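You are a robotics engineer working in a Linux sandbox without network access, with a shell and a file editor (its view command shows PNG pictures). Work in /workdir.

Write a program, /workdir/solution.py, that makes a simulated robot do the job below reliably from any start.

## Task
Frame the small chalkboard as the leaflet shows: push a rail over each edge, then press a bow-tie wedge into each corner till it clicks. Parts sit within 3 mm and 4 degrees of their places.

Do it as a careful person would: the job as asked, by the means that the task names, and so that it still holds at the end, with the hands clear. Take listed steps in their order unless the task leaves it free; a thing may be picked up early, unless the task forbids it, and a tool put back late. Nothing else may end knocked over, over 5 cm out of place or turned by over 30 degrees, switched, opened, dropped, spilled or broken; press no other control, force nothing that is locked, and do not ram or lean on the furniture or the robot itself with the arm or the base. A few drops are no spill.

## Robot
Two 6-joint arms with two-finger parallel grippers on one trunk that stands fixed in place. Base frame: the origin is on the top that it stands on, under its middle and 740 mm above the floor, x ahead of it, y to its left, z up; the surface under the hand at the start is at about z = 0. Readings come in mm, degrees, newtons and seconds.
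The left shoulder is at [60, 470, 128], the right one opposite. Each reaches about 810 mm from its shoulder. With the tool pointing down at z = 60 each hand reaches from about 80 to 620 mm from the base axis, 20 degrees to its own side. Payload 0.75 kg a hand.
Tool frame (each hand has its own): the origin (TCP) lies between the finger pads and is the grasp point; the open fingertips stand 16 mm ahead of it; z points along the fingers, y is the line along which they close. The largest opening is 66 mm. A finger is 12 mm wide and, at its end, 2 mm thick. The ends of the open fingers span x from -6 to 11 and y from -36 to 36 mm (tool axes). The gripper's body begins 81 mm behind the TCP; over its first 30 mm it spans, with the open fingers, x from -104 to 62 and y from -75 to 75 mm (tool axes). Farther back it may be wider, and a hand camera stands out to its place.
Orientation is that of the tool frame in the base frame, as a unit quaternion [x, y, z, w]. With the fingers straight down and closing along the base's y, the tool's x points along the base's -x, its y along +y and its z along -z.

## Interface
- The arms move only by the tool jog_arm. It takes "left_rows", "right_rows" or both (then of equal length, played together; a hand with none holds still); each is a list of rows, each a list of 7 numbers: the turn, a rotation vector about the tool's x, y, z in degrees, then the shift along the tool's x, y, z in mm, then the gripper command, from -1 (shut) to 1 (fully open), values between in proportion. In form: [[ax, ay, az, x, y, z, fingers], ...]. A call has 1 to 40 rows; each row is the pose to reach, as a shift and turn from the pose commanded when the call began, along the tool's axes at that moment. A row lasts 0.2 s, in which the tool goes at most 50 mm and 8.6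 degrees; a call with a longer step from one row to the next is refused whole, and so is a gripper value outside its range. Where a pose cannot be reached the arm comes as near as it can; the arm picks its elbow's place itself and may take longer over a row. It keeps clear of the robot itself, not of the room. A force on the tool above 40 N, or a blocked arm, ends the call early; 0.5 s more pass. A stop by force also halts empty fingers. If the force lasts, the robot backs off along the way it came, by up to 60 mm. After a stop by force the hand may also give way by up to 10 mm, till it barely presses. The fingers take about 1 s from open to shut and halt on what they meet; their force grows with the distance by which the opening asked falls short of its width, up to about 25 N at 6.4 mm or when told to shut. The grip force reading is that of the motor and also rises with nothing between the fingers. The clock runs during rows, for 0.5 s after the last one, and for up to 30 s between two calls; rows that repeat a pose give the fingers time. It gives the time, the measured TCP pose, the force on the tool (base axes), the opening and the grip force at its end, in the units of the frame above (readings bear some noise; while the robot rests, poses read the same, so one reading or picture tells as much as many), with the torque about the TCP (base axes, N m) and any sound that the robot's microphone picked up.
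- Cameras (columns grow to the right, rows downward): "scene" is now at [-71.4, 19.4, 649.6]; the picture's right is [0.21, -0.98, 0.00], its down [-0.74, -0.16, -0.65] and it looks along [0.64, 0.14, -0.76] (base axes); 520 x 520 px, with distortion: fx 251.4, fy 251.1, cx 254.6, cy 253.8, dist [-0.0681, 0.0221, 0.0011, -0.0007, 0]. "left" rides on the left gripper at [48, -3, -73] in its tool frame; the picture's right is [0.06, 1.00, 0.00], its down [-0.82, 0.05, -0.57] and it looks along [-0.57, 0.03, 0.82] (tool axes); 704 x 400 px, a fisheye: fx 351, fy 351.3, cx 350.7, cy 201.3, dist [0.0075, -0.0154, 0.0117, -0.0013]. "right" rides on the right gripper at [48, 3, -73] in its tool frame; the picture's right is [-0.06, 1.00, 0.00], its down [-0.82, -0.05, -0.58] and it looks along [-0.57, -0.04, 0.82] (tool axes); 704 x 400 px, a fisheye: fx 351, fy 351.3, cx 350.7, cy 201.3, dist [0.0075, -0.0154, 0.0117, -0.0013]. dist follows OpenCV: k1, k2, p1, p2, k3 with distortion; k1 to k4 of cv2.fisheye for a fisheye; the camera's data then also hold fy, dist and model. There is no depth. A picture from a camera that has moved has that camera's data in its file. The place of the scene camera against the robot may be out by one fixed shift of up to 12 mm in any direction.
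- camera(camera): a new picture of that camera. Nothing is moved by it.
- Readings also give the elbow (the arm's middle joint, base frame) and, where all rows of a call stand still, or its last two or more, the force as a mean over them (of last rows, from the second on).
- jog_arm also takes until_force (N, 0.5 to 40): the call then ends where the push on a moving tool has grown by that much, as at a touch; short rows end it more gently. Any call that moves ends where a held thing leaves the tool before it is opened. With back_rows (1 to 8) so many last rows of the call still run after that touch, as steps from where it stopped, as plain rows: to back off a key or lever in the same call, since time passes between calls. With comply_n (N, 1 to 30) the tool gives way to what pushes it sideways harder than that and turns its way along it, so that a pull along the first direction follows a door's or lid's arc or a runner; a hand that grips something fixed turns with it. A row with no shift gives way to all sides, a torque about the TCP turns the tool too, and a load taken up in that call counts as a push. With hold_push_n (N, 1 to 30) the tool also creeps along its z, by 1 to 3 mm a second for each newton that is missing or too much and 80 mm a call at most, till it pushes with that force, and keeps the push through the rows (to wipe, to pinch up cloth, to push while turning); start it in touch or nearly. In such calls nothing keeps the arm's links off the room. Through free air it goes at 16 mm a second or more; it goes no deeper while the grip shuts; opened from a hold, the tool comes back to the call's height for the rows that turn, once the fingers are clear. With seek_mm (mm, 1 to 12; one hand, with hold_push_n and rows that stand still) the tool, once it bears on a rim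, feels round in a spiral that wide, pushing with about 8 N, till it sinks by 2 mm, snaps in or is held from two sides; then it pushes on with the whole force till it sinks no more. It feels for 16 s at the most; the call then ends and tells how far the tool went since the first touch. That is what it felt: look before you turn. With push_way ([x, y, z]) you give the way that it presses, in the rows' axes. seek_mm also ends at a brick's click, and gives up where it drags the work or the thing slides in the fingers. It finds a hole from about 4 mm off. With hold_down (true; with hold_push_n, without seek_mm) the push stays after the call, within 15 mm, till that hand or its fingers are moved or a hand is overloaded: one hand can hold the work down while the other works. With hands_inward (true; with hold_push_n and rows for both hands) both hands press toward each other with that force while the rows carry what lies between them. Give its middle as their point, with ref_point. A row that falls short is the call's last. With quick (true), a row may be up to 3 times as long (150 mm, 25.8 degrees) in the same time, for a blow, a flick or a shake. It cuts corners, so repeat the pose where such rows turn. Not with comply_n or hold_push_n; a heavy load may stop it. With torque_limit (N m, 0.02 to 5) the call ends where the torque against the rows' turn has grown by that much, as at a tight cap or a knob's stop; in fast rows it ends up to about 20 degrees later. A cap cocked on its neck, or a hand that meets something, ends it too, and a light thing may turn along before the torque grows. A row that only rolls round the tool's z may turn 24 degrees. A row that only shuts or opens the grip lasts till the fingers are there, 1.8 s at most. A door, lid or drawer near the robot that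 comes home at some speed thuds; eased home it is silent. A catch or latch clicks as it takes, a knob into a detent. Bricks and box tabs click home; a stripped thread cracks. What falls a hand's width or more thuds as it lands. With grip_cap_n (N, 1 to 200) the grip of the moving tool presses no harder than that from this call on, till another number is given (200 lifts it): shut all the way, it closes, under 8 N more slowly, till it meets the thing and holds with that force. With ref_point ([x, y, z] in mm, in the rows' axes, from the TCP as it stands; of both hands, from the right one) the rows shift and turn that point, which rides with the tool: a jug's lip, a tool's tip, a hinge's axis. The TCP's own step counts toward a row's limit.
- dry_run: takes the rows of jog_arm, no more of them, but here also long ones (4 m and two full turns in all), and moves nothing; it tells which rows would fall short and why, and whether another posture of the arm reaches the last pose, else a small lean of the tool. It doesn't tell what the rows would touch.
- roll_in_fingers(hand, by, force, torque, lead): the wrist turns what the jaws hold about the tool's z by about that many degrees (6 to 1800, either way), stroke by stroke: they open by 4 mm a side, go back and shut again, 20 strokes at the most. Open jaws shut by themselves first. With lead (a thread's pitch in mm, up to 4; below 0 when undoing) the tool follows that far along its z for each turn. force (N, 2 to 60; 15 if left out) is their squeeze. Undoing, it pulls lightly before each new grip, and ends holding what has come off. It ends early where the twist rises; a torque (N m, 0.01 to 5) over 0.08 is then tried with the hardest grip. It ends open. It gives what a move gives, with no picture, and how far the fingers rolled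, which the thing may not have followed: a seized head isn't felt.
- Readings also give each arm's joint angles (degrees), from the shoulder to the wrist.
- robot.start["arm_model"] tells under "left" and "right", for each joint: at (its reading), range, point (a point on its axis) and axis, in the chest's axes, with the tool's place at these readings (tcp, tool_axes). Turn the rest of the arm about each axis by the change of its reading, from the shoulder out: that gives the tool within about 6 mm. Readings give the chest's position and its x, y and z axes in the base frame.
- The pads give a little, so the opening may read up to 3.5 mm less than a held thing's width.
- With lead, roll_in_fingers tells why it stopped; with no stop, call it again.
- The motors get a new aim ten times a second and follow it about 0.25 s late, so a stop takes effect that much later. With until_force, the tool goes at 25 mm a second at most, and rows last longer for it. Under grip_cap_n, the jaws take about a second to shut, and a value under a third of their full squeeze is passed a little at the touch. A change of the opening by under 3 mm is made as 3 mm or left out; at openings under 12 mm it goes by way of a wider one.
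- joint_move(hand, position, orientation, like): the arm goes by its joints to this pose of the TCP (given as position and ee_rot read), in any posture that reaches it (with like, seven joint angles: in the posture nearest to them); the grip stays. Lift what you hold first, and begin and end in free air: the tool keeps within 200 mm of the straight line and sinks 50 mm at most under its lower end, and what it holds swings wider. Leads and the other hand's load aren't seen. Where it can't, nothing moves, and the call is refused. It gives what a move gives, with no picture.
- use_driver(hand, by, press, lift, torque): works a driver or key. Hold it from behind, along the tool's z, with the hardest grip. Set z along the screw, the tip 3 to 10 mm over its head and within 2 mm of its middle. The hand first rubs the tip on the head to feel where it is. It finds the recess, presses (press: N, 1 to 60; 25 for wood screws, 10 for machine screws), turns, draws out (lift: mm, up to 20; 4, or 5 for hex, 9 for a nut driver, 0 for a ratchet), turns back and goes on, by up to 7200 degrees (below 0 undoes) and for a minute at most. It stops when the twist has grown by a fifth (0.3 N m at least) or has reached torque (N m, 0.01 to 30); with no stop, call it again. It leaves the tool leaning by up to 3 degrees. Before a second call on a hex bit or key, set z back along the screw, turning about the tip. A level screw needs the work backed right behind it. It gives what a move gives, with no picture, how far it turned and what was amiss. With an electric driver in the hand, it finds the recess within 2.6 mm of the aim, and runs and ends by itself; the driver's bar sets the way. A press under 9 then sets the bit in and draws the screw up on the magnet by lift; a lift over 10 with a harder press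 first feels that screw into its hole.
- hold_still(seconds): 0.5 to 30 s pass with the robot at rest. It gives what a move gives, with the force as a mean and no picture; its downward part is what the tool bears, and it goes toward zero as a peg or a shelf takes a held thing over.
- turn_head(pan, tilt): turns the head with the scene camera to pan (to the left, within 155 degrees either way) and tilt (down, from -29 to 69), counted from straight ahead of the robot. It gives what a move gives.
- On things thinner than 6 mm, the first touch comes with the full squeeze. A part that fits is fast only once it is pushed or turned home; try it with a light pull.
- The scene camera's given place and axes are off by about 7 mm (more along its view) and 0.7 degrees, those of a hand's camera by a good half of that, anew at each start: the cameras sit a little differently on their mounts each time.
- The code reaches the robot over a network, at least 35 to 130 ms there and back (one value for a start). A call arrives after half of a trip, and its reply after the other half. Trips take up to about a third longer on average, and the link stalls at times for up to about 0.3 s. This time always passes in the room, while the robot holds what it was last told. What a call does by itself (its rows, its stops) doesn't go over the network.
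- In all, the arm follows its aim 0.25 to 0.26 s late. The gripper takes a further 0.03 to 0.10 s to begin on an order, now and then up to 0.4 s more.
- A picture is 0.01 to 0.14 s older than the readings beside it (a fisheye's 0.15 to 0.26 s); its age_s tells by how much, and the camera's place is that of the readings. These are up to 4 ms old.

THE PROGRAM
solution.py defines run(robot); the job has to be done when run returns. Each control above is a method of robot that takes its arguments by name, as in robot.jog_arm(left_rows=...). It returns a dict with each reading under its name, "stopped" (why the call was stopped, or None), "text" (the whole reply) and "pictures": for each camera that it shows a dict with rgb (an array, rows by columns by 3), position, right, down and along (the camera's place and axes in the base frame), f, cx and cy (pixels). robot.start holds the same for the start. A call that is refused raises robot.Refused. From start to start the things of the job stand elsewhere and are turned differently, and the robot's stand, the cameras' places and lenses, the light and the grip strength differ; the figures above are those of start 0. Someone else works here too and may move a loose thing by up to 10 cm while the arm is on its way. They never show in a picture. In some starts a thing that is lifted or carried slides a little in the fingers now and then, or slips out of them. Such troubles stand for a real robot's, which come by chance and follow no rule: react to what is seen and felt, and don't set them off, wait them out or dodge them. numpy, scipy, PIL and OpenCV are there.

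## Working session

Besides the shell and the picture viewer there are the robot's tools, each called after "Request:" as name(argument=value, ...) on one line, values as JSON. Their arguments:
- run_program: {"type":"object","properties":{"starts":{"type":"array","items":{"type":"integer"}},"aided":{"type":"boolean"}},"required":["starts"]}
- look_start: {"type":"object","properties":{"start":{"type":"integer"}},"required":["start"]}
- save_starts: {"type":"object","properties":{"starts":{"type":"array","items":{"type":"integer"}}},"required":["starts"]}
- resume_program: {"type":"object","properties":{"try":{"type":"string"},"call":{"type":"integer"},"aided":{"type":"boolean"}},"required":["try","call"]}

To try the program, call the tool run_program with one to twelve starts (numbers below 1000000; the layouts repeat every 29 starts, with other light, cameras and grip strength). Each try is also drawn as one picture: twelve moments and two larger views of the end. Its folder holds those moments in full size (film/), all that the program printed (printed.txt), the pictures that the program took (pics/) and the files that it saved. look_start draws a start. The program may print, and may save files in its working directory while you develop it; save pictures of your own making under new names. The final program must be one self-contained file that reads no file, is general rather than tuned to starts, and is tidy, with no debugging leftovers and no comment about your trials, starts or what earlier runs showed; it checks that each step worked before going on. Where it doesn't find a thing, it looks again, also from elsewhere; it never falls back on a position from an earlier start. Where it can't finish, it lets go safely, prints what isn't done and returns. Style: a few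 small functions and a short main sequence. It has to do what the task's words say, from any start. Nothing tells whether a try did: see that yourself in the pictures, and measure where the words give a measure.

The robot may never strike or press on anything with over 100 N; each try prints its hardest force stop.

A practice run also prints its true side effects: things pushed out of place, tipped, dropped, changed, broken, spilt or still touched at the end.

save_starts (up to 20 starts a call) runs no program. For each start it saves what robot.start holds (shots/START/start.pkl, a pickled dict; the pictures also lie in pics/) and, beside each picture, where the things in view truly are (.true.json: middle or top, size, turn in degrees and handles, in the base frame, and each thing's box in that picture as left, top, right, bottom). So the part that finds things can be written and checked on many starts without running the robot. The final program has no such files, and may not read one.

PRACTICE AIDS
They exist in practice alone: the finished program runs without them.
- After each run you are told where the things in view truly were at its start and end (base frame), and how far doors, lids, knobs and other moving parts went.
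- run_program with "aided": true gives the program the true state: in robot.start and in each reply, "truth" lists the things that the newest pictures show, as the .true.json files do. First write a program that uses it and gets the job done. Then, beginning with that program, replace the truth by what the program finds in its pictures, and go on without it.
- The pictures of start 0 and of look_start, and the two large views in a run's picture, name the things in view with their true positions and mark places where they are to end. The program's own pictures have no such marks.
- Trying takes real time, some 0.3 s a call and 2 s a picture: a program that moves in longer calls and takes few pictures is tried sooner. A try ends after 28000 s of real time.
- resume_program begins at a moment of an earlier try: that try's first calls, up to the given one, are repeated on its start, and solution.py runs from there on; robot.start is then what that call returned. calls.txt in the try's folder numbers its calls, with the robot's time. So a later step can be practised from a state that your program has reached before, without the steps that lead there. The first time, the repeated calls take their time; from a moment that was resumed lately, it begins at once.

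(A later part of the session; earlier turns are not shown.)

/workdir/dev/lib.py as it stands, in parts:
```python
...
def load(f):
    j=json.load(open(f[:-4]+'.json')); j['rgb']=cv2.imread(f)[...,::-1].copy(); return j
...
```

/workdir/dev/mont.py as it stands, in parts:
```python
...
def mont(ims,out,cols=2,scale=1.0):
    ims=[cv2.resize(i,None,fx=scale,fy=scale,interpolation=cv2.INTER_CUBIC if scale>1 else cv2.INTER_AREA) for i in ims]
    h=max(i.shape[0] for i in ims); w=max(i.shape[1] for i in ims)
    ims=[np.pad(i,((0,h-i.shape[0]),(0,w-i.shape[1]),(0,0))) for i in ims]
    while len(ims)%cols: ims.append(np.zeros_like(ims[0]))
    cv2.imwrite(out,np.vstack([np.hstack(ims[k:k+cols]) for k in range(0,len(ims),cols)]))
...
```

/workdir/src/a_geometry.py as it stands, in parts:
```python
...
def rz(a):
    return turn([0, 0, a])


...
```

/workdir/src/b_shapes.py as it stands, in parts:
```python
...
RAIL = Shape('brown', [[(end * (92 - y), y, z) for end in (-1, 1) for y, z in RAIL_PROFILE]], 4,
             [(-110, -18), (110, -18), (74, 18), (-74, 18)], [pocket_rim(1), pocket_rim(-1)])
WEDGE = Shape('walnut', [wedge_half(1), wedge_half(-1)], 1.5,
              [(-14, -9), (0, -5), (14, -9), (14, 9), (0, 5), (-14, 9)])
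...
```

```bash
cd /workdir && cat src/c_pictures.py src/d_world.py
```

```text
# ---------------------------------------------------------------- pictures

def above(value, limit, softness):
    return 0.5 + 0.5 * np.tanh((value - limit) / (2 * softness))


def sample(image, uv):
    uv = uv.astype(np.float32)
    return cv2.remap(image, uv[..., 0], uv[..., 1], cv2.INTER_LINEAR, borderValue=np.nan)


class Picture:
    """A picture with its lens and a map (0 to 1) for each material."""

    def __init__(self, data):
        self.data = data
        self.R = np.array([data['right'], data['down'], data['along']], float).T
        self.R = Rotation.from_matrix(self.R).as_matrix()
        self.p = np.array(data['position'], float)
        self.rgb = cv2.GaussianBlur(data['rgb'].astype(np.float32), (0, 0), 0.7) + 4
        r, g, b = np.log(self.rgb).transpose(2, 0, 1)
        green = (r - g < -0.08) & (b < g) & (g > 3.8)
        if green.sum() < 500:
            green[:] = True
        red, blue, light = (v - np.median(v[green]) for v in (r - g, b - g, g))
        brown = above(red, 0.25, 0.035)
        self.maps = {
            'light': light,
            'mat': above(-red, -0.09, 0.02),
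            'dark': above(-light, 0.3, 0.06),
            'brown': brown,
            'wood': brown * above(-blue, 0.17, 0.03),
            'walnut': above(red - blue, 0.17, 0.03) * above(blue, -0.22, 0.03) * above(-light, 0.25, 0.07),
            'slate': above(red, 0.08, 0.02) * above(blue, 0.03, 0.03) * above(-light, 0.25, 0.06)}

    def pixels(self, X):
        """Pixels of points given in the camera's frame."""
        d, k = self.data, self.data['dist']
        x, y, z = np.moveaxis(X, -1, 0)
        if d['model'] == 'fisheye':
            r = np.hypot(x, y) + 1e-9
            t = np.arctan2(r, z)
            gain = t * np.polyval([*k[::-1], 1], t * t) / r
            u, v = x * gain, y * gain
        else:
            x, y = x / np.maximum(z, 1), y / np.maximum(z, 1)
            r2 = x * x + y * y
            gain = np.polyval([k[4], k[1], k[0], 1], r2)
            u = x * gain + 2 * k[2] * x * y + k[3] * (r2 + 2 * x * x)
            v = y * gain + 2 * k[3] * x * y + k[2] * (r2 + 2 * y * y)
        return np.stack([u * d['f'] + d['cx'], v * d['fy'] + d['cy']], -1)

    def hide(self, points, margin):
        """Marks the hull of points (camera's frame) as not seen."""
        hull = cv2.convexHull(np.int32(np.round(self.pixels(points))))
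        for image in self.maps.values():
            cv2.fillConvexPoly(image, hull, np.nan)
            cv2.polylines(image, [hull], True, np.nan, 2 * margin)

    def from_above(self, material, grid, z):
        """A material's map over a grid of places at height z; NaN where it is not seen."""
        points = np.dstack([grid, np.full(grid.shape[:2], z)])
        return sample(self.maps[material], self.pixels((points - self.p) @ self.R))

    def edges(self, shape, R, t, reach):
        """Finds the contour of a shape at (R, t) within reach pixels.

        Gives the shape's points, their pixels and normals, and how many could have been seen."""
        i = shape.outline(-R.T @ t) & (~shape.is_rim | (reach <= 6))
        X = shape.points[i] @ R.T + t
        uv = self.pixels(X)
        normal = (self.pixels(X + 0.1 * shape.along[i] @ R.T) - uv)[:, ::-1] * [1, -1]
        outward = self.pixels(X + 0.1 * (shape.face + shape.next_face)[i] @ R.T) - uv
        normal *= (np.sign((normal * outward).sum(1)) / (norm(normal) + 1e-9))[:, None]
        s = np.arange(-reach - 3, reach + 3.1, 0.5)
        lines = uv[:, None] + normal[:, None] * s[:, None]
        profile = np.where(shape.is_rim[i, None], 2 * sample(self.maps['light'], lines),
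                           sample(self.maps[shape.material], lines))
        drop = -7.5 * gaussian_filter1d(profile, 2.5, order=1, mode='nearest', truncate=2.4)
        in_view = np.isfinite(drop[:, len(s) // 2]).sum()
        drop = np.nan_to_num(drop)
        rows, columns = np.arange(len(uv)), np.arange(len(s))
        k = np.argmax(drop * np.exp(-0.5 * (s / reach)**2) * (abs(s) <= reach), 1)
        colours = np.nan_to_num(sample(self.rgb, lines))
        slope = norm(gaussian_filter1d(colours, 1.2, axis=1, order=1, mode='nearest'))
        peak = np.argmax(slope * (abs(columns - k[:, None]) <= 3), 1).clip(1, len(s) - 2)
        a, b, c = (slope[rows, peak + step] for step in (-1, 0, 1))
        found = (drop[rows, k] > 0.3) & (b >= a) & (b >= c)
        offset = s[peak] + 0.25 * (a - c) / np.minimum(a - 2 * b + c, -1e-6)
        return shape.points[i][found], (uv + normal * offset[:, None])[found], normal[found], in_view


def fit(picture, placed, x0, cov, reach):
    """Refines the estimate (x0, cov) till the shapes placed(x) = [(shape, R, t)] match the picture.

    Gives the new estimate and, for each shape, the share of its contour that fits."""
    x0, prior = np.append(x0, 0.0), np.linalg.inv(block_diag(cov, 0.25))
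    x = x0.copy()
    for reach in [r for r in (36, 24, 16, 10, 6, 4, 3, 2) if r <= reach]:
        edges = [picture.edges(*thing, reach) for thing in placed(x[:-1])]

        def misses(x):
            return [((picture.pixels(P @ R.T + t) - uv) * normal).sum(1) + x[-1]
                    for (_, R, t), (P, uv, normal, _) in zip(placed(x[:-1]), edges)]

        miss = np.concatenate(misses(x))
        J = np.array([np.concatenate(misses(x + step)) - miss for step in 0.01 * np.eye(len(x))]).T / 0.01
        scale, start = max(0.5, reach / 6), x
        for _ in range(8):
            weighted = J.T / (1 + ((miss + J @ (x - start)) / scale)**2) / max(1.25, scale)**2
            information = prior + weighted @ J
            x = start + np.linalg.solve(information, prior @ (x0 - start) - weighted @ miss)
    shares = [(abs(miss) < 1.2).sum() / max(found[3], 20) for miss, found in zip(misses(x), edges)]
    return x[:-1], np.linalg.inv(information)[:-1, :-1], shares


def grid_around(centre, radius, cell):
    steps = np.arange(-(radius // cell), radius // cell + 1) * cell
    return np.stack(np.meshgrid(centre[0] + steps, centre[1] + steps), -1)


def stencil(shape, yaw, cell, grow=0.0):
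    """Top view of a shape, grown by some mm, as a small map."""
    half = int((norm(np.array(shape.footprint)).max() + 14) / cell)
    image = np.zeros((8 * half + 4, 8 * half + 4), np.float32)
    corners = np.int32((np.array(shape.footprint) @ rz(yaw)[:2, :2].T * 4 / cell + 4 * half + 1.5) * 16)
    cv2.fillPoly(image, [corners], 1, shift=4)
    if grow:
        cv2.polylines(image, [corners], True, 1, int(8 * grow / cell), shift=4)
    return cv2.resize(image, None, fx=0.25, fy=0.25, interpolation=cv2.INTER_AREA)


def search(picture, shape, centre, radius, others=(), yaws=None, cell=2.0):
    """Yields (score, pose) of a shape's matches within radius of centre, the best first."""
    material, heights, period, step = {BOARD: ('slate', [10], 90, 3), RAIL: ('brown', [1, 11, 20], 360, 3),
                                       WEDGE: ('walnut', [3, 12], 180, 12)}[shape]
    grid = grid_around(centre, radius + norm(np.array(shape.footprint)).max() + 14, cell)
    solid = np.min([picture.from_above(material, grid, z) for z in heights], 0)
    bare = np.max([picture.from_above('mat', grid, z) for z in heights], 0) if shape is WEDGE else 1 - solid
    solid, bare = np.nan_to_num(solid - 0.5), np.nan_to_num(bare - 0.5)
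    best, best_yaw = np.full(solid.shape, -1.0), np.zeros(solid.shape)
    for yaw in np.arange(*(yaws or (0, period)), step):
        inside = stencil(shape, yaw, cell)
        ring = stencil(shape, yaw, cell, 9) - inside
        score = cv2.filter2D(solid, -1, inside / inside.sum()) + cv2.filter2D(bare, -1, ring / ring.sum())
        best_yaw[score > best] = yaw
        best = np.maximum(best, score)
    best[norm(grid - centre[:2]) > radius] = -1
    for part in others:
        best[covered(grid, part.shape, part.pose, 6)] = -1
    while True:
        at = np.unravel_index(best.argmax(), best.shape)
        pose = np.append(grid[at], best_yaw[at])
        yield best[at], pose
        best[covered(grid, shape, pose, 16)] = -1


def covered(points, shape, pose, margin):
    """Which of the points (x, y) lie within a margin of the box round a shape."""
    local = (points[..., :2] - pose[:2]) @ rz(pose[2])[:2, :2]
    return (abs(local) <= np.max(np.abs(shape.footprint), 0) + margin).all(-1)


# ---------------------------------------------------------------- what is known

class World:
    """One joint estimate of the robot's errors and of the parts' poses, and what else stands about."""

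    def __init__(self, robot):
        self.robot, self.x, self.cov = robot, np.zeros(0), np.zeros((0, 0))
        self.left, self.right, self.head = Arm(self, 'left'), Arm(self, 'right'), Head(self)
        self.board, self.parts, self.rails, self.wedges = None, [], {}, {}
        self.room = None

    def add(self, sigmas):
        self.x = np.append(self.x, np.zeros(len(sigmas)))
        self.cov = block_diag(self.cov, np.diag(np.square(sigmas)))
        return slice(len(self.x) - len(sigmas), len(self.x))

    def loose(self, shape=None):
        fitted = [self.board, *self.rails.values(), *self.wedges.values()]
        return [part for part in self.parts if part not in fitted and shape in (None, part.shape)]

    def others(self, part):
        return [other for other in self.parts if other is not part]

    def home(self, edge, out=0.0):
        """The pose of the rail of an edge, or that many mm short of it."""
        return shifted(shifted(self.board.pose, 0, 0, edge), 0, -92 - out)


class Part:
    """A thing that lies flat, with its pose (x, y, yaw) kept in the world's estimate."""

    def __init__(self, world, shape, pose):
        self.world, self.shape, self.slot = world, shape, world.add(np.zeros(3))
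        self.put(pose, 6)
        world.parts.append(self)

    @property
    def pose(self):
        return self.world.x[self.slot].copy()

    def put(self, pose, sigma):
        """Forgets where the part was: it is now about at pose."""
        world = self.world
        world.x[self.slot] = pose
        world.cov[self.slot, :] = world.cov[:, self.slot] = 0
        self.loosen(sigma)

    def loosen(self, sigma):
        """Allows for the part to have moved a little."""
        self.world.cov[self.slot, self.slot] += np.diag([1, 1, 9 if self.shape is WEDGE else 0.5]) * sigma**2

    def contour(self, pose=None):
        pose = self.pose if pose is None else pose
        return (self.shape.points @ rz(pose[2]).T + on_mat(pose))[:, :2]


class Room:
    """The free space round all that is neither mat nor part, from one picture of the head camera."""
    CELL, LEVEL = 5.0, 10.0

    def __init__(self, picture, parts):
        self.grid = grid_around((340, 130), 700, self.CELL)
        levels = np.arange(0, 300, self.LEVEL)
        standing = np.ones(self.grid.shape[:2], bool)
        for part in parts:
            standing &= ~covered(self.grid, part.shape, part.pose, 12)
        height = np.zeros(standing.shape)
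        for z in levels:
            standing &= picture.from_above('mat', self.grid, z) < 0.2
            height += self.LEVEL * standing
        height[height < 25] = 0
        # The tall things are leaflets, which lean back from their foot.
        behind_foot = np.zeros(height.shape)
        for k in range(1, height.shape[1]):
            behind_foot[:, k] = (behind_foot[:, k - 1] + self.CELL) * (height[:, k] > 0)
        height = np.where(height > 200, np.minimum(height, 2 * behind_foot), height)
        self.free = self.CELL * np.array([distance_transform_edt(height <= z) - distance_transform_edt(height > z)
                                          for z in levels - self.LEVEL * (levels > 0)], np.float32)

    def clearance(self, points):
        """Level distance from each point to the nearest obstacle of its height."""
        cells = (points - on_mat(self.grid[0, 0])) / [self.CELL, self.CELL, self.LEVEL]
        return map_coordinates(self.free, np.moveaxis(cells, -1, 0)[[2, 1, 0]], order=1, mode='nearest')


class Eye:
    """A camera whose errors are part of the world's estimate."""

    def measure(self, picture, parts, reach):
        """Fits parts to a picture; tells whether the first of them is really there."""
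        world, n = self.world, len(self.world.x)

        def placed(x):
            p, R = self.camera(x)
            p, R = p + x[n:n + 3], turn(x[n + 3:]) @ R
            return [(part.shape, R.T @ rz(x[part.slot][2]), R.T @ (on_mat(x[part.slot]) - p)) for part in parts]

        jitter = np.diag(np.square([0.3] * 3 + [0.1] * 3))
        x, cov, shares = fit(picture, placed, np.append(world.x, np.zeros(6)), block_diag(world.cov, jitter), reach)
        sharpness = np.linalg.eigvalsh(np.linalg.inv(cov)[parts[0].slot, parts[0].slot][:2, :2])[0]
        good = shares[0] > 0.35 and sharpness > 2
        if good:
            world.x, world.cov = x[:n], cov[:n, :n]
        return good


class Head(Eye):
    def __init__(self, world):
        self.world, self.slot = world, world.add([9.0] * 3 + [0.7] * 3)
        self.pan = world.robot.start['head pan, tilt'][0]

    def picture(self, pan=0, tilt=55):
        self.world.robot.turn_head(pan=self.pan + pan, tilt=tilt)
        picture = Picture(self.world.robot.camera(camera='scene')['pictures']['scene'])
        self.stated = picture.p, picture.R
        picture.p, picture.R = self.camera()
        return picture

    def camera(self, x=None):
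        errors = (self.world.x if x is None else x)[self.slot]
        return self.stated[0] + errors[:3], self.stated[1] @ turn(errors[3:])
```

```bash
cd /workdir && cat src/e_arm.py dev/hooks.py dev/lib.py dev/e6.py
```

```text
# ---------------------------------------------------------------- arms

def short_steps(poses):
    """The poses after the first, with more put in where a step is too long for one row."""
    for (p0, R0), (p1, R1) in zip(poses, poses[1:]):
        spin = rotvec(R1 @ R0.T)
        n = int(max(norm(p1 - p0) / 48, norm(spin) / 8.3)) + 1
        yield from ((p0 + (p1 - p0) * k, turn(spin * k) @ R0) for k in np.arange(1, n + 1) / n)


class Arm(Eye):
    """An arm with its camera. Poses are true ones: the readings plus the calibrated errors."""

    def __init__(self, world, name):
        self.world, self.robot, self.name = world, world.robot, name
        self.side = 1 if name == 'left' else -1
        # Errors of the six joints, of the shoulder's place, and of the camera's place and axes.
        self.slot = world.add([2.5] * 6 + [3.0] * 2 + [3.0, 3.0, 7.0] + [0.5] * 3)
        self.grip, self.trim, self.held, self.calibrated = 1.0, np.zeros((2, 6)), None, False
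        self.read(self.robot.start)
        self.command = self.reading
        picture = Picture(self.robot.start['pictures'][name])
        p, R = self.reading
        self.mount = np.array([47.6, -2.9 * self.side, -73.1]), R.T @ picture.R

    def read(self, reply):
        self.reply = reply
        self.reading = (np.array(reply[self.name + '_position'], float),
                        Rotation.from_quat(reply[self.name + '_ee_rot']).as_matrix())
        self.q = inverse(self.side, *self.reading)
        self.width = reply[self.name + '_gripper_width']
        self.force = np.array(reply[self.name + '_ft_force'], float)

    def pose(self, x=None):
        errors = (self.world.x if x is None else x)[self.slot]
        p, R = forward(self.side, self.q + errors[:6])
        return p + on_mat(errors[6:]), R

    def joints(self, p, R):
        """The joint readings at which the tool is truly at this pose."""
        errors = self.world.x[self.slot]
        return inverse(self.side, p - on_mat(errors[6:]), R) - errors[:6]

    def camera_in_hand(self, x=None):
        errors = (self.world.x if x is None else x)[self.slot]
        t, M = self.mount
        return t + M @ errors[8:11], M @ turn(errors[11:])

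    def camera(self, x=None):
        (p, R), (t, M) = self.pose(x), self.camera_in_hand(x)
        return p + R @ t, R @ M

    def picture(self, data=None):
        """A picture from the hand with the fingers masked."""
        picture = Picture(data or self.robot.camera(camera=self.name)['pictures'][self.name])
        picture.p, picture.R = self.camera()
        t, M = self.camera_in_hand()
        for sign in (-1, 1):
            h = self.width / 2
            root = [(x, sign * (h + y), z) for x, y, z in
                    [(18, 27, -30), (22, 60, -42), (10, 150, -50), (-40, 150, -50), (-30, 7, -50), (-20, 9, -70)]]
            picture.hide((np.array(finger_tip(sign, self.width) + root) - t) @ M, 4)
        return picture

    def find_fingers(self, pictures):
        """Calibrates the camera's place on the hand by the open fingertips."""
        world = self.world
        picture = Picture({**pictures[0], 'rgb': np.max([data['rgb'] for data in pictures], 0)})

        def placed(x):
            t, M = self.camera_in_hand(x)
            return [(FINGERS, M.T, M.T @ (x[-3:] - t))]

        x, cov, shares = fit(picture, placed, np.append(world.x, np.zeros(3)),
                             block_diag(world.cov, 0.1 * np.eye(3)), 36)
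        if shares[0] > 0.4:
            world.x, world.cov = x[:-3], cov[:-3, :-3]
        return shares[0] > 0.4

    def friction(self, q):
        """How far each joint rests from its command after rising and after falling angles."""
        lever = (ry(q[1]) @ UPPER_ARM)[0] / FOREARM
        return self.trim + [[-0.12, -0.1 + 0.45 * lever, -0.25, -0.13, -0.28, -0.2],
                            [0.12, max(0.9, 1.55 + 2 * lever), 0.8, 0.13, 0.28, 0.2]]

    def rows(self, poses):
        p0, R0 = self.command
        return [[*rotvec(R0.T @ R).tolist(), *(R0.T @ (p - p0)).tolist(), self.grip] for p, R in poses]

    def send(self, poses, **options):
        """Commands the poses as they are; tells whether the arm went through all of them."""
        poses = list(short_steps([self.command] + poses))
        for k in range(0, len(poses), 40):
            self.read(self.robot.jog_arm(**{self.name + '_rows': self.rows(poses[k:k + 40])}, **options))
            if self.reply['stopped'] or 'out of reach' in self.reply['text']:
                self.command = self.reading
                return False
            self.command = poses[k:k + 40][-1]
        return True

    def path(self, goals, step):
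        """Joint readings along straight lines through the goals (p, R)."""
        p0, q0, path = self.pose()[0], self.q, []
        for p, R in goals:
            q1, errors = self.joints(p, R), self.world.x[self.slot][:6]
            n = int(max(norm(p - p0) / step, abs(q1 - q0).max() * 5 / step)) + 1
            path += [self.joints(p0 + (p - p0) * k, forward(self.side, q0 + (q1 - q0) * k + errors)[1])
                     for k in np.arange(1, n + 1) / n]
            p0, q0 = p, q1
        return path

    def move(self, *goals, step=25.0, touching=False, **options):
        """Goes through the goals with each joint's friction allowed for; in free air it learns that friction."""
        path = self.path(goals, step)
        last, way, lag, poses = self.q, np.zeros(6), self.q - inverse(self.side, *self.command), []
        for q in path:
            moves = abs(q - last) > 0.04
            way, last = np.where(moves, np.sign(q - last), way), np.where(moves, q, last)
            lag = np.select([way > 0, way < 0], self.friction(q), lag)
            poses.append(forward(self.side, q - lag))
        done = self.send(poses + poses[-1:], **options)
        if done and not touching:
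            self.trim += 0.7 * np.clip(self.q - path[-1], -0.4, 0.4) * [way > 0, way < 0]
            self.trim = self.trim.clip(-0.8, 0.8)
        return done

    def settle(self, p, R, within=0.5, **options):
        """Goes to a pose in free air and corrects till it is there."""
        for _ in range(6):
            if not self.move((p, R), **options):
                return False
            if norm(self.pose()[0] - p) < within:
                break
        return norm(self.pose()[0] - p) < within + 1.5

    def open_to(self, width):
        self.grip = float(width / 33 - 1)
        self.send([self.command] * 4)

    def effort(self, p, R):
        """How awkward a pose is: inf out of reach, high near obstacles and near the arm's limits."""
        q = self.joints(p, R)
        if not (q[1] < 67 and 35 < q[2] < 173 and 12 < q[4] < 122 and abs(q[3]) < 85 and abs(q[5]) < 170):
            return np.inf
        points = HAND_POINTS if self.held is None else np.vstack([HAND_POINTS, self.held.points()])
        points = p + points @ R.T
        crowding = np.maximum(0, 18 - self.world.room.clearance(points))
        too_low = np.maximum(0, 36 - points[:len(HAND_POINTS), 2][HAND_POINTS[:, 2] < -50])
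        return (crowding**2).sum() / 18 + too_low.sum() + 0.3 * max(0, 50 - q[2])

    def can_reach(self, p, R):
        """Asks the robot whether the arm would stay clear of itself at a pose."""
        rows = self.rows([forward(self.side, q) for q in self.path([(p, R)], 400)])
        return f'row {len(rows)}' not in self.robot.dry_run(**{self.name + '_rows': rows})['text']

    def travel(self, p, R):
        """Goes to a pose in free air, by way of open space where the hand or its load needs room to turn."""
        p0, R0 = self.pose()
        open_space = np.array([250.0, 200.0 * self.side, max(p0[2], p[2])])
        routes = [[(p0 + k * (open_space - p0), R0), (p + j * (open_space - p), R), (p, R)]
                  for k in (0, 0.3, 0.7) for j in (0, 0.3, 0.7)]

        def cost(route):
            errors = self.world.x[self.slot]
            poses = [forward(self.side, q + errors[:6]) for q in self.path(route, 70)]
            return max(min(self.effort(*pose), 999) for pose in poses) + 0.3 * len(poses)

        self.move(*min(routes, key=cost))
        if norm(self.pose()[0] - p) > 20:
            raise Trouble(f'the {self.name} arm did not get where it was to go')

    def park(self):
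        p, R = self.pose()
        goal = np.array([250.0, 480.0, 290.0] if self.side > 0 else [240.0, -380.0, 260.0])
        if norm(p - goal) > 30:
            self.move((p + UP * max(0, 170 - p[2]) - on_mat(p - SHOULDER * [1, self.side, 1]) * 0.1, R), (goal, DOWN))


import pickle
np.set_printoptions(precision=2,suppress=True,linewidth=200)
LOG=[];MOV=[]
_fit=fit
def fit(*a):
    global LAST
    LAST=_fit(*a); return LAST
_picture=Arm.picture
def picture(self,data=None):
    P=_picture(self,data); d=dict(P.data); d['png']=cv2.imencode('.jpg',d.pop('rgb')[...,::-1],[1,97])[1]
    LOG.append(dict(arm=self.name,data=d,reply={k:v for k,v in self.reply.items() if k not in('pictures','truth','arm_model')},x=self.world.x.copy(),cov=np.float32(self.world.cov),cam=(P.p,P.R),tag=TAG[0])); return P
Arm.picture=picture
TAG=['']
def extra(r): return [l for l in r['text'].split('\n') if not l.startswith(('left_','right_','chest','head','time_s','left joints','right joints','stops so'))]
def truth(robot,names=('rail','board','wedge')):
    r=robot.camera(camera='scene')
    print('  truth',[(t['name'][-4:],*map(int,t['centre']),int(t['yaw']),t['tilt']) for t in r.get('truth',[]) if t['name'].endswith(names)])
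def run(robot):
    try: main(robot)
    finally: pickle.dump(LOG,open('log.pkl','wb'))
import glob,json,pickle,os,sys
for f in sorted(glob.glob('/workdir/src/[a-y]_*.py')): exec(compile(open(f).read(),f,'exec'))
np.set_printoptions(precision=2,suppress=True,linewidth=200)
def load(f):
    j=json.load(open(f[:-4]+'.json')); j['rgb']=cv2.imread(f)[...,::-1].copy(); return j
class FakeRobot:
    def __init__(s,start): s.start=start
def overlay(picture,things,sc=1,gamma=.7):
    im=np.uint8(255*(picture.data['rgb'][...,::-1]/255.)**gamma); im=cv2.resize(im,None,fx=sc,fy=sc,interpolation=cv2.INTER_CUBIC)
    for shape,R,t in things:
        for u in picture.pixels(shape.points[shape.outline(-R.T@t)]@R.T+t):
            if np.isfinite(u).all() and abs(u).max()<2000: cv2.circle(im,np.int32(((u+.5)*sc-.5)*16),12,(0,0,255),-1,cv2.LINE_AA,4)
    m=cv2.resize(np.uint8(np.isnan(picture.maps['mat'])),None,fx=sc,fy=sc,interpolation=cv2.INTER_NEAREST); im[m>0,0]=np.minimum(im[m>0,0].astype(int)+70,255)
    return im
def seen(arm,parts):
    p,R=arm.camera(); return [(a.shape,R.T@rz(a.pose[2]),R.T@(on_mat(a.pose)-p)) for a in parts]
_fit=fit
def fit(*a):
    global LAST
    LAST=_fit(*a); return LAST
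def as_reply(arm,d,w=66.):
    P=Picture(d); R=P.R@arm.mount[1].T; p=P.p-R@arm.mount[0]; n=arm.name
    return {n+'_position':p,n+'_ee_rot':Rotation.from_matrix(R).as_quat(),n+'_gripper_width':w,n+'_ft_force':[0,0,0]}
def getlog(run):
    L=pickle.load(open(glob.glob(f'/workdir/runs/{run:03d}_*/log.pkl')[0],'rb'))
    for l in L:
        if 'data' in l: l['data']['rgb']=cv2.imdecode(l['data']['png'],1)[...,::-1].copy()
    return L
def start(n): return pickle.load(open(f'/workdir/shots/{n}/start.pkl','rb'))
def restore(l,n=0,x=None):
    """world, arm and picture as they were at a log entry"""
    W=World(FakeRobot(start(n%29))); A=dict(left=Arm(W,'left'),right=Arm(W,'right'))[l['arm']]
    W.x=(l['x'] if x is None else x).copy(); W.cov=np.float64(l['cov']); A.read(l['reply']); return W,A,A.picture(l['data'])
def part_at(W,k,shape):
    p=Part.__new__(Part); p.world,p.shape,p.slot=W,shape,slice(28+3*k,31+3*k); return p
def ori(yaw,lean=0,side=0): return rz(yaw)@ry(-lean)@rx(side)@DOWN
def viewpose(A,target,yaw,lean,dist,aim=22,side=0):
    R=ori(yaw,lean,side); return np.array(target,float)-R@(dist*ry(-aim)@UP+A.mount[0]),R
def main(robot):
    W=World(robot); L=Arm(W,'left'); R=Arm(W,'right'); V=lambda *a:np.array(a,float)
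    R.move((V(290,-100,260),DOWN),(V(250,-330,240),DOWN)); L.move((V(250,480,290),DOWN))
    robot.turn_head(pan=12,tilt=55); S=Picture(robot.camera(camera='scene')['pictures']['scene'])
    B=Part(W,BOARD,search(S,BOARD,V(330,170),400,cell=3)[0][1]); B.put([*B.pose[:2],wrap(B.pose[2],90)],3); print(B.pose)
    for A in (L,R): print(A.find_fingers([robot.start['pictures'][A.name],A.picture().data]),LAST[2],W.x[A.slot][8:])
    for k,(yaw,lean,dist) in enumerate([(0,0,270),(-50,0,230),(-100,0,230),(-160,0,240),(-60,15,230),(40,-10,230),(90,0,230)]):
        L.move(viewpose(L,on_mat(B.pose,10),yaw,lean,dist)); print(L.measure(L.picture(),[B],36 if k<2 else 16),np.round(LAST[2],2),W.x[L.slot],B.pose)
    TAG[0]='touch'
    for xy,yaw,w in ():
        L.move((V(*xy,90),ori(yaw))); L.open_to(w); L.settle(V(*xy,24),ori(yaw),step=10); o=[]
        for z in (21,19.5,18,16.5,15,13.5,12):
            L.move((V(*xy,z),ori(yaw)),touching=True); o.append('%.1f/%.0f'%(L.pose()[0][2],L.force[2]))
        print(xy,yaw,w,*o); L.picture(); L.move((V(*xy,90),ori(yaw)),touching=True)
    L.open_to(66); TAG[0]='wedge'
    Wd=Part(W,WEDGE,[444,324,169]); Wd.loosen(10)
    for yaw,lean,dist,aim in ((-10,0,170,15),(-10,0,115,12),(-10,0,115,30),(-100,0,110,20),(-10,35,125,30),(30,35,125,30),(-10,40,135,38)):
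        L.move(viewpose(L,on_mat(Wd.pose,7),yaw,lean,dist,aim)); P=L.picture()
        if dist==170: Wd.put(search(P,WEDGE,Wd.pose,100,cell=1.5)[0][1],3)
        print(L.measure(P,[Wd],10),np.round(LAST[2],2),Wd.pose)
    TAG[0]='rail'; L.move((V(330,300,120),DOWN))
    Ra=Part(W,RAIL,[245,272,-3]); Ra.loosen(10)
    for k,(yaw,lean,dist,aim,at) in enumerate(((0,0,250,25,0),(0,0,130,12,-92),(-90,0,130,12,-92),(-135,0,130,15,92),(-90,35,150,35,92),(-45,35,140,35,-85))):
        L.move((L.pose()[0]*[1,1,0]+[0,0,130],L.pose()[1]),viewpose(L,on_mat(shifted(Ra.pose,at,0),15),yaw,lean,dist,aim)); P=L.picture()
        if k==0: Ra.put(search(P,RAIL,Ra.pose,100)[0][1],3)
        print(L.measure(P,[Ra],10),np.round(LAST[2],2),Ra.pose)
    L.move((L.pose()[0]+[0,0,100],L.pose()[1]),(V(250,400,250),DOWN)); TAG[0]='right'
    for k,(yaw,lean,dist) in enumerate([(62,30,380),(35,25,330),(90,25,330)]):
        print(R.move(viewpose(R,on_mat(B.pose,10),yaw,lean,dist))); print(R.measure(R.picture(),[B],36 if k<2 else 16),np.round(LAST[2],2),W.x[R.slot],B.pose)
    TAG[0]='hand'
    R.move((V(220,-100,130),ori(90,65)))
    for yaw,w in ((0,66),(90,66),(90,42),(90,0),(-90,42)):
        L.move((V(220,110,110),ori(yaw))); L.open_to(w); R.picture(); LOG[-1]['other']=L.pose()
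```

View /workdir/start0/pics/000_scene.png

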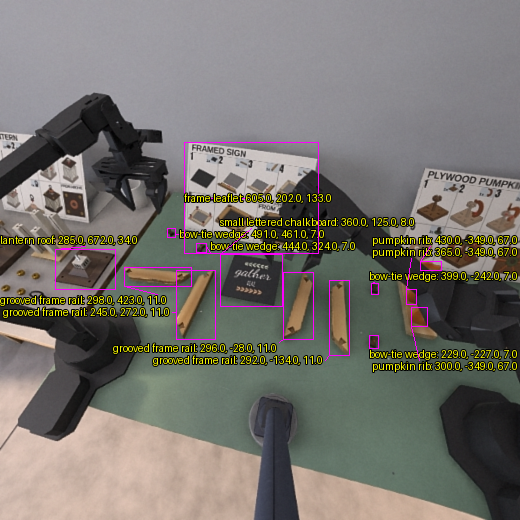

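```bash
cd /workdir && ls runs runs/010_start0 pics shots shots/0 shots/0/pics; cat shots/0/pics/*scene*.true.json | head -120; cat dev/mont.py; cat dev/lay2.py
```

```text
pics:

runs:
003_start2
004_start2
005_start0
006_start0
006_start1
006_start4
007_start0
008_start0
009_start0
010_start0

runs/010_start0:
calls.txt
film
film.png
log.pkl
pics
printed.txt
solution.py

shots:
0
1
10
11
12
13
14
15
16
17
18
19
2
20
21
22
23
24
25
26
27
28
3
4
5
6
7
8
9

shots/0:
pics
start.pkl

shots/0/pics:
000_left.json
000_left.png
000_left.true.json
000_right.json
000_right.png
000_right.true.json
000_scene.json
000_scene.png
000_scene.true.json
{"time_s": 0.0, "things": [{"name": "grooved frame rail", "centre": [298.0, 423.0, 11.0], "size": [220.0, 36.0, 22.0], "yaw": 96.0, "tilt": 0, "foot_top_z": [0.0, 22.0], "box": [124, 267, 191, 286]}, {"name": "grooved frame rail", "centre": [296.0, -28.0, 11.0], "size": [220.0, 36.0, 22.0], "yaw": 172.0, "tilt": 0, "foot_top_z": [0.0, 22.0], "box": [283, 272, 313, 339]}, {"name": "grooved frame rail", "centre": [292.0, -134.0, 11.0], "size": [220.0, 36.0, 22.0], "yaw": 3.0, "tilt": 0, "foot_top_z": [0.0, 22.0], "box": [329, 280, 349, 355]}, {"name": "grooved frame rail", "centre": [245.0, 272.0, 11.0], "size": [220.0, 36.0, 22.0], "yaw": -3.0, "tilt": 0, "foot_top_z": [0.0, 22.0], "box": [176, 270, 215, 339]}, {"name": "bow-tie wedge", "centre": [491.0, 461.0, 7.0], "size": [33.0, 33.0, 14.0], "yaw": 8.0, "tilt": 0, "foot_top_z": [0.0, 14.0], "box": [167, 228, 175, 237]}, {"name": "bow-tie wedge", "centre": [444.0, 324.0, 7.0], "size": [33.0, 33.0, 14.0], "yaw": 124.0, "tilt": 0, "foot_top_z": [0.0, 14.0], "box": [196, 243, 206, 252]}, {"name": "bow-tie wedge", "centre": [229.0, -227.0, 7.0], "size": [33.0, 33.0, 14.0], "yaw": -60.0, "tilt":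 0, "foot_top_z": [0.0, 14.0], "box": [369, 335, 378, 348]}, {"name": "bow-tie wedge", "centre": [399.0, -242.0, 7.0], "size": [33.0, 33.0, 14.0], "yaw": -50.0, "tilt": 0, "foot_top_z": [0.0, 14.0], "box": [371, 283, 378, 294]}, {"name": "small lettered chalkboard", "centre": [360.0, 125.0, 8.0], "size": [160.0, 160.0, 4.0], "yaw": -90.0, "tilt": 0, "foot_top_z": [6.0, 10.0], "box": [220, 254, 282, 306]}, {"name": "frame leaflet", "centre": [605.0, 202.0, 133.0], "size": [420.0, 193.0, 265.0], "yaw": -93.0, "tilt": 0, "foot_top_z": [0.0, 265.0], "box": [184, 142, 318, 253]}, {"name": "pumpkin rib", "centre": [300.0, -349.0, 67.0], "size": [76.0, 8.0, 116.0], "yaw": 90.0, "tilt": 0, "foot_top_z": [9.0, 125.0], "box": [411, 307, 427, 326]}, {"name": "pumpkin rib", "centre": [365.0, -349.0, 67.0], "size": [76.0, 8.0, 116.0], "yaw": 90.0, "tilt": 0, "foot_top_z": [9.0, 125.0], "box": [406, 289, 416, 304]}, {"name": "pumpkin rib", "centre": [430.0, -349.0, 67.0], "size": [76.0, 8.0, 116.0], "yaw": 90.0, "tilt": 0, "foot_top_z": [9.0, 125.0], "box": [420, 261, 441, 270]}, {"name": "lantern roof", "centre": [285.0, 672.0, 34.0], "size": [136.0, 136.0, 68.0], "yaw": -88.0, "tilt": 0, "foot_top_z": [0.0, 68.0], "box": [55, 249, 115, 289]}]}import sys,cv2,numpy as np
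def mont(ims,out,cols=2,scale=1.0):
    ims=[cv2.resize(i,None,fx=scale,fy=scale,interpolation=cv2.INTER_CUBIC if scale>1 else cv2.INTER_AREA) for i in ims]
    h=max(i.shape[0] for i in ims); w=max(i.shape[1] for i in ims)
    ims=[np.pad(i,((0,h-i.shape[0]),(0,w-i.shape[1]),(0,0))) for i in ims]
    while len(ims)%cols: ims.append(np.zeros_like(ims[0]))
    cv2.imwrite(out,np.vstack([np.hstack(ims[k:k+cols]) for k in range(0,len(ims),cols)]))
if __name__=='__main__':
    out,cols,scale=sys.argv[1],int(sys.argv[2]),float(sys.argv[3])
    ims=[]
    for f in sys.argv[4:]:
        i=cv2.imread(f); cv2.putText(i,f.split('/')[-1][:-4],(5,15),0,0.5,(0,255,255),1); ims.append(i)
    mont(ims,out,cols,scale)
import json,pickle,numpy as np
for s in range(29):
    d=pickle.load(open(f'shots/{s}/start.pkl','rb'))
    th={}
    for c in ['scene','left','right']:
        for t in json.load(open(f'shots/{s}/pics/000_{c}.true.json'))['things']:
            th[(t['name'],tuple(t['centre']))]=t
    f=lambda w:[(int(t['centre'][0]),int(t['centre'][1]),int(t['yaw'])) for k,t in sorted(th.items()) if w in k[0]]
    if s>=15: print(s,'B',f('chalk'),'Lf',f('frame leaf'),'R',f('rail'),'W',f('wedge'))
```

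```bash
cd /workdir && cat dev/lay.py; ls /tmp/*.png dev/*.png 2>/dev/null | head -80
```

```text
import json,pickle,numpy as np
for s in range(29):
    d=pickle.load(open(f'shots/{s}/start.pkl','rb'))
    th={}
    for c in ['scene','left','right']:
        for t in json.load(open(f'shots/{s}/pics/000_{c}.true.json'))['things']:
            th[(t['name'],tuple(t['centre']))]=t
    print('==',s,'L',d['left_position'],'R',d['right_position'],d['head pan, tilt'],d['chest position'], d['pictures']['scene']['position'])
    for k,t in sorted(th.items()):
        if any(w in k[0] for w in ['rail','wedge','chalk','frame leaf']): print('   ',t['name'][:14],t['centre'],t['size'],t['yaw'],t['tilt'],t['foot_top_z'])
    print('    other:',[(k[0],k[1]) for k in th if not any(w in k[0] for w in ['rail','wedge','chalk','frame leaf'])])
dev/l3.png
dev/l5.png
dev/l9.png
dev/m1.png
dev/m2.png
dev/sc0.png
dev/sc12.png
dev/sc24.png
```

```bash
cd /workdir && cat > dev/lay3.py <<'EOF'
from lib import *
import mont
ims=[]
for s in range(29):
    th={}
    for c in ['scene','left','right']:
        for t in json.load(open(f'/workdir/shots/{s}/pics/000_{c}.true.json'))['things']:
            th[(t['name'],tuple(t['centre']))]=t
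    sc=0.36
    im=np.full((int(720*sc),int(1150*sc),3),255,np.uint8)
    px=lambda p:np.int32(np.round(np.stack([(700-np.array(p)[...,1])*sc,(700-np.array(p)[...,0])*sc],-1)))
    for (n,c),t in th.items():
        if 'rail' in n: fp=RAIL.footprint;col=(0,120,200);y=t['yaw']
        elif 'wedge' in n: fp=WEDGE.footprint;col=(0,0,200);y=t['yaw']+45
        else:
            a,b=np.array(t['size'][:2])/2; fp=[(-a,-b),(a,-b),(a,b),(-a,b)];col=(120,120,120);y=t['yaw']
        P=np.array(fp)@rz(y)[:2,:2].T+c[:2]
        cv2.polylines(im,[px(P)],True,col,1)
        if 'chalk' in n:
            P=np.array([(-110,-110),(110,-110),(110,110),(-110,110)])@rz(y)[:2,:2].T+c[:2]; cv2.polylines(im,[px(P)],True,(0,200,0),1)
    for sd in (1,-1):
        for r in (200,583): cv2.circle(im,px([60,470*sd]),int(r*sc),(255,180,180),1)
    cv2.putText(im,str(s),(5,15),0,.5,(0,0,0),1); cv2.rectangle(im,(0,0),im.shape[1::-1],(0,0,0),1)
    ims.append(im)
mont.mont(ims[:16],'/workdir/dev/m1.png',4); mont.mont(ims[16:],'/workdir/dev/m2.png',4)
EOF
cd dev && python lay3.py
```

```text
(no output)
```

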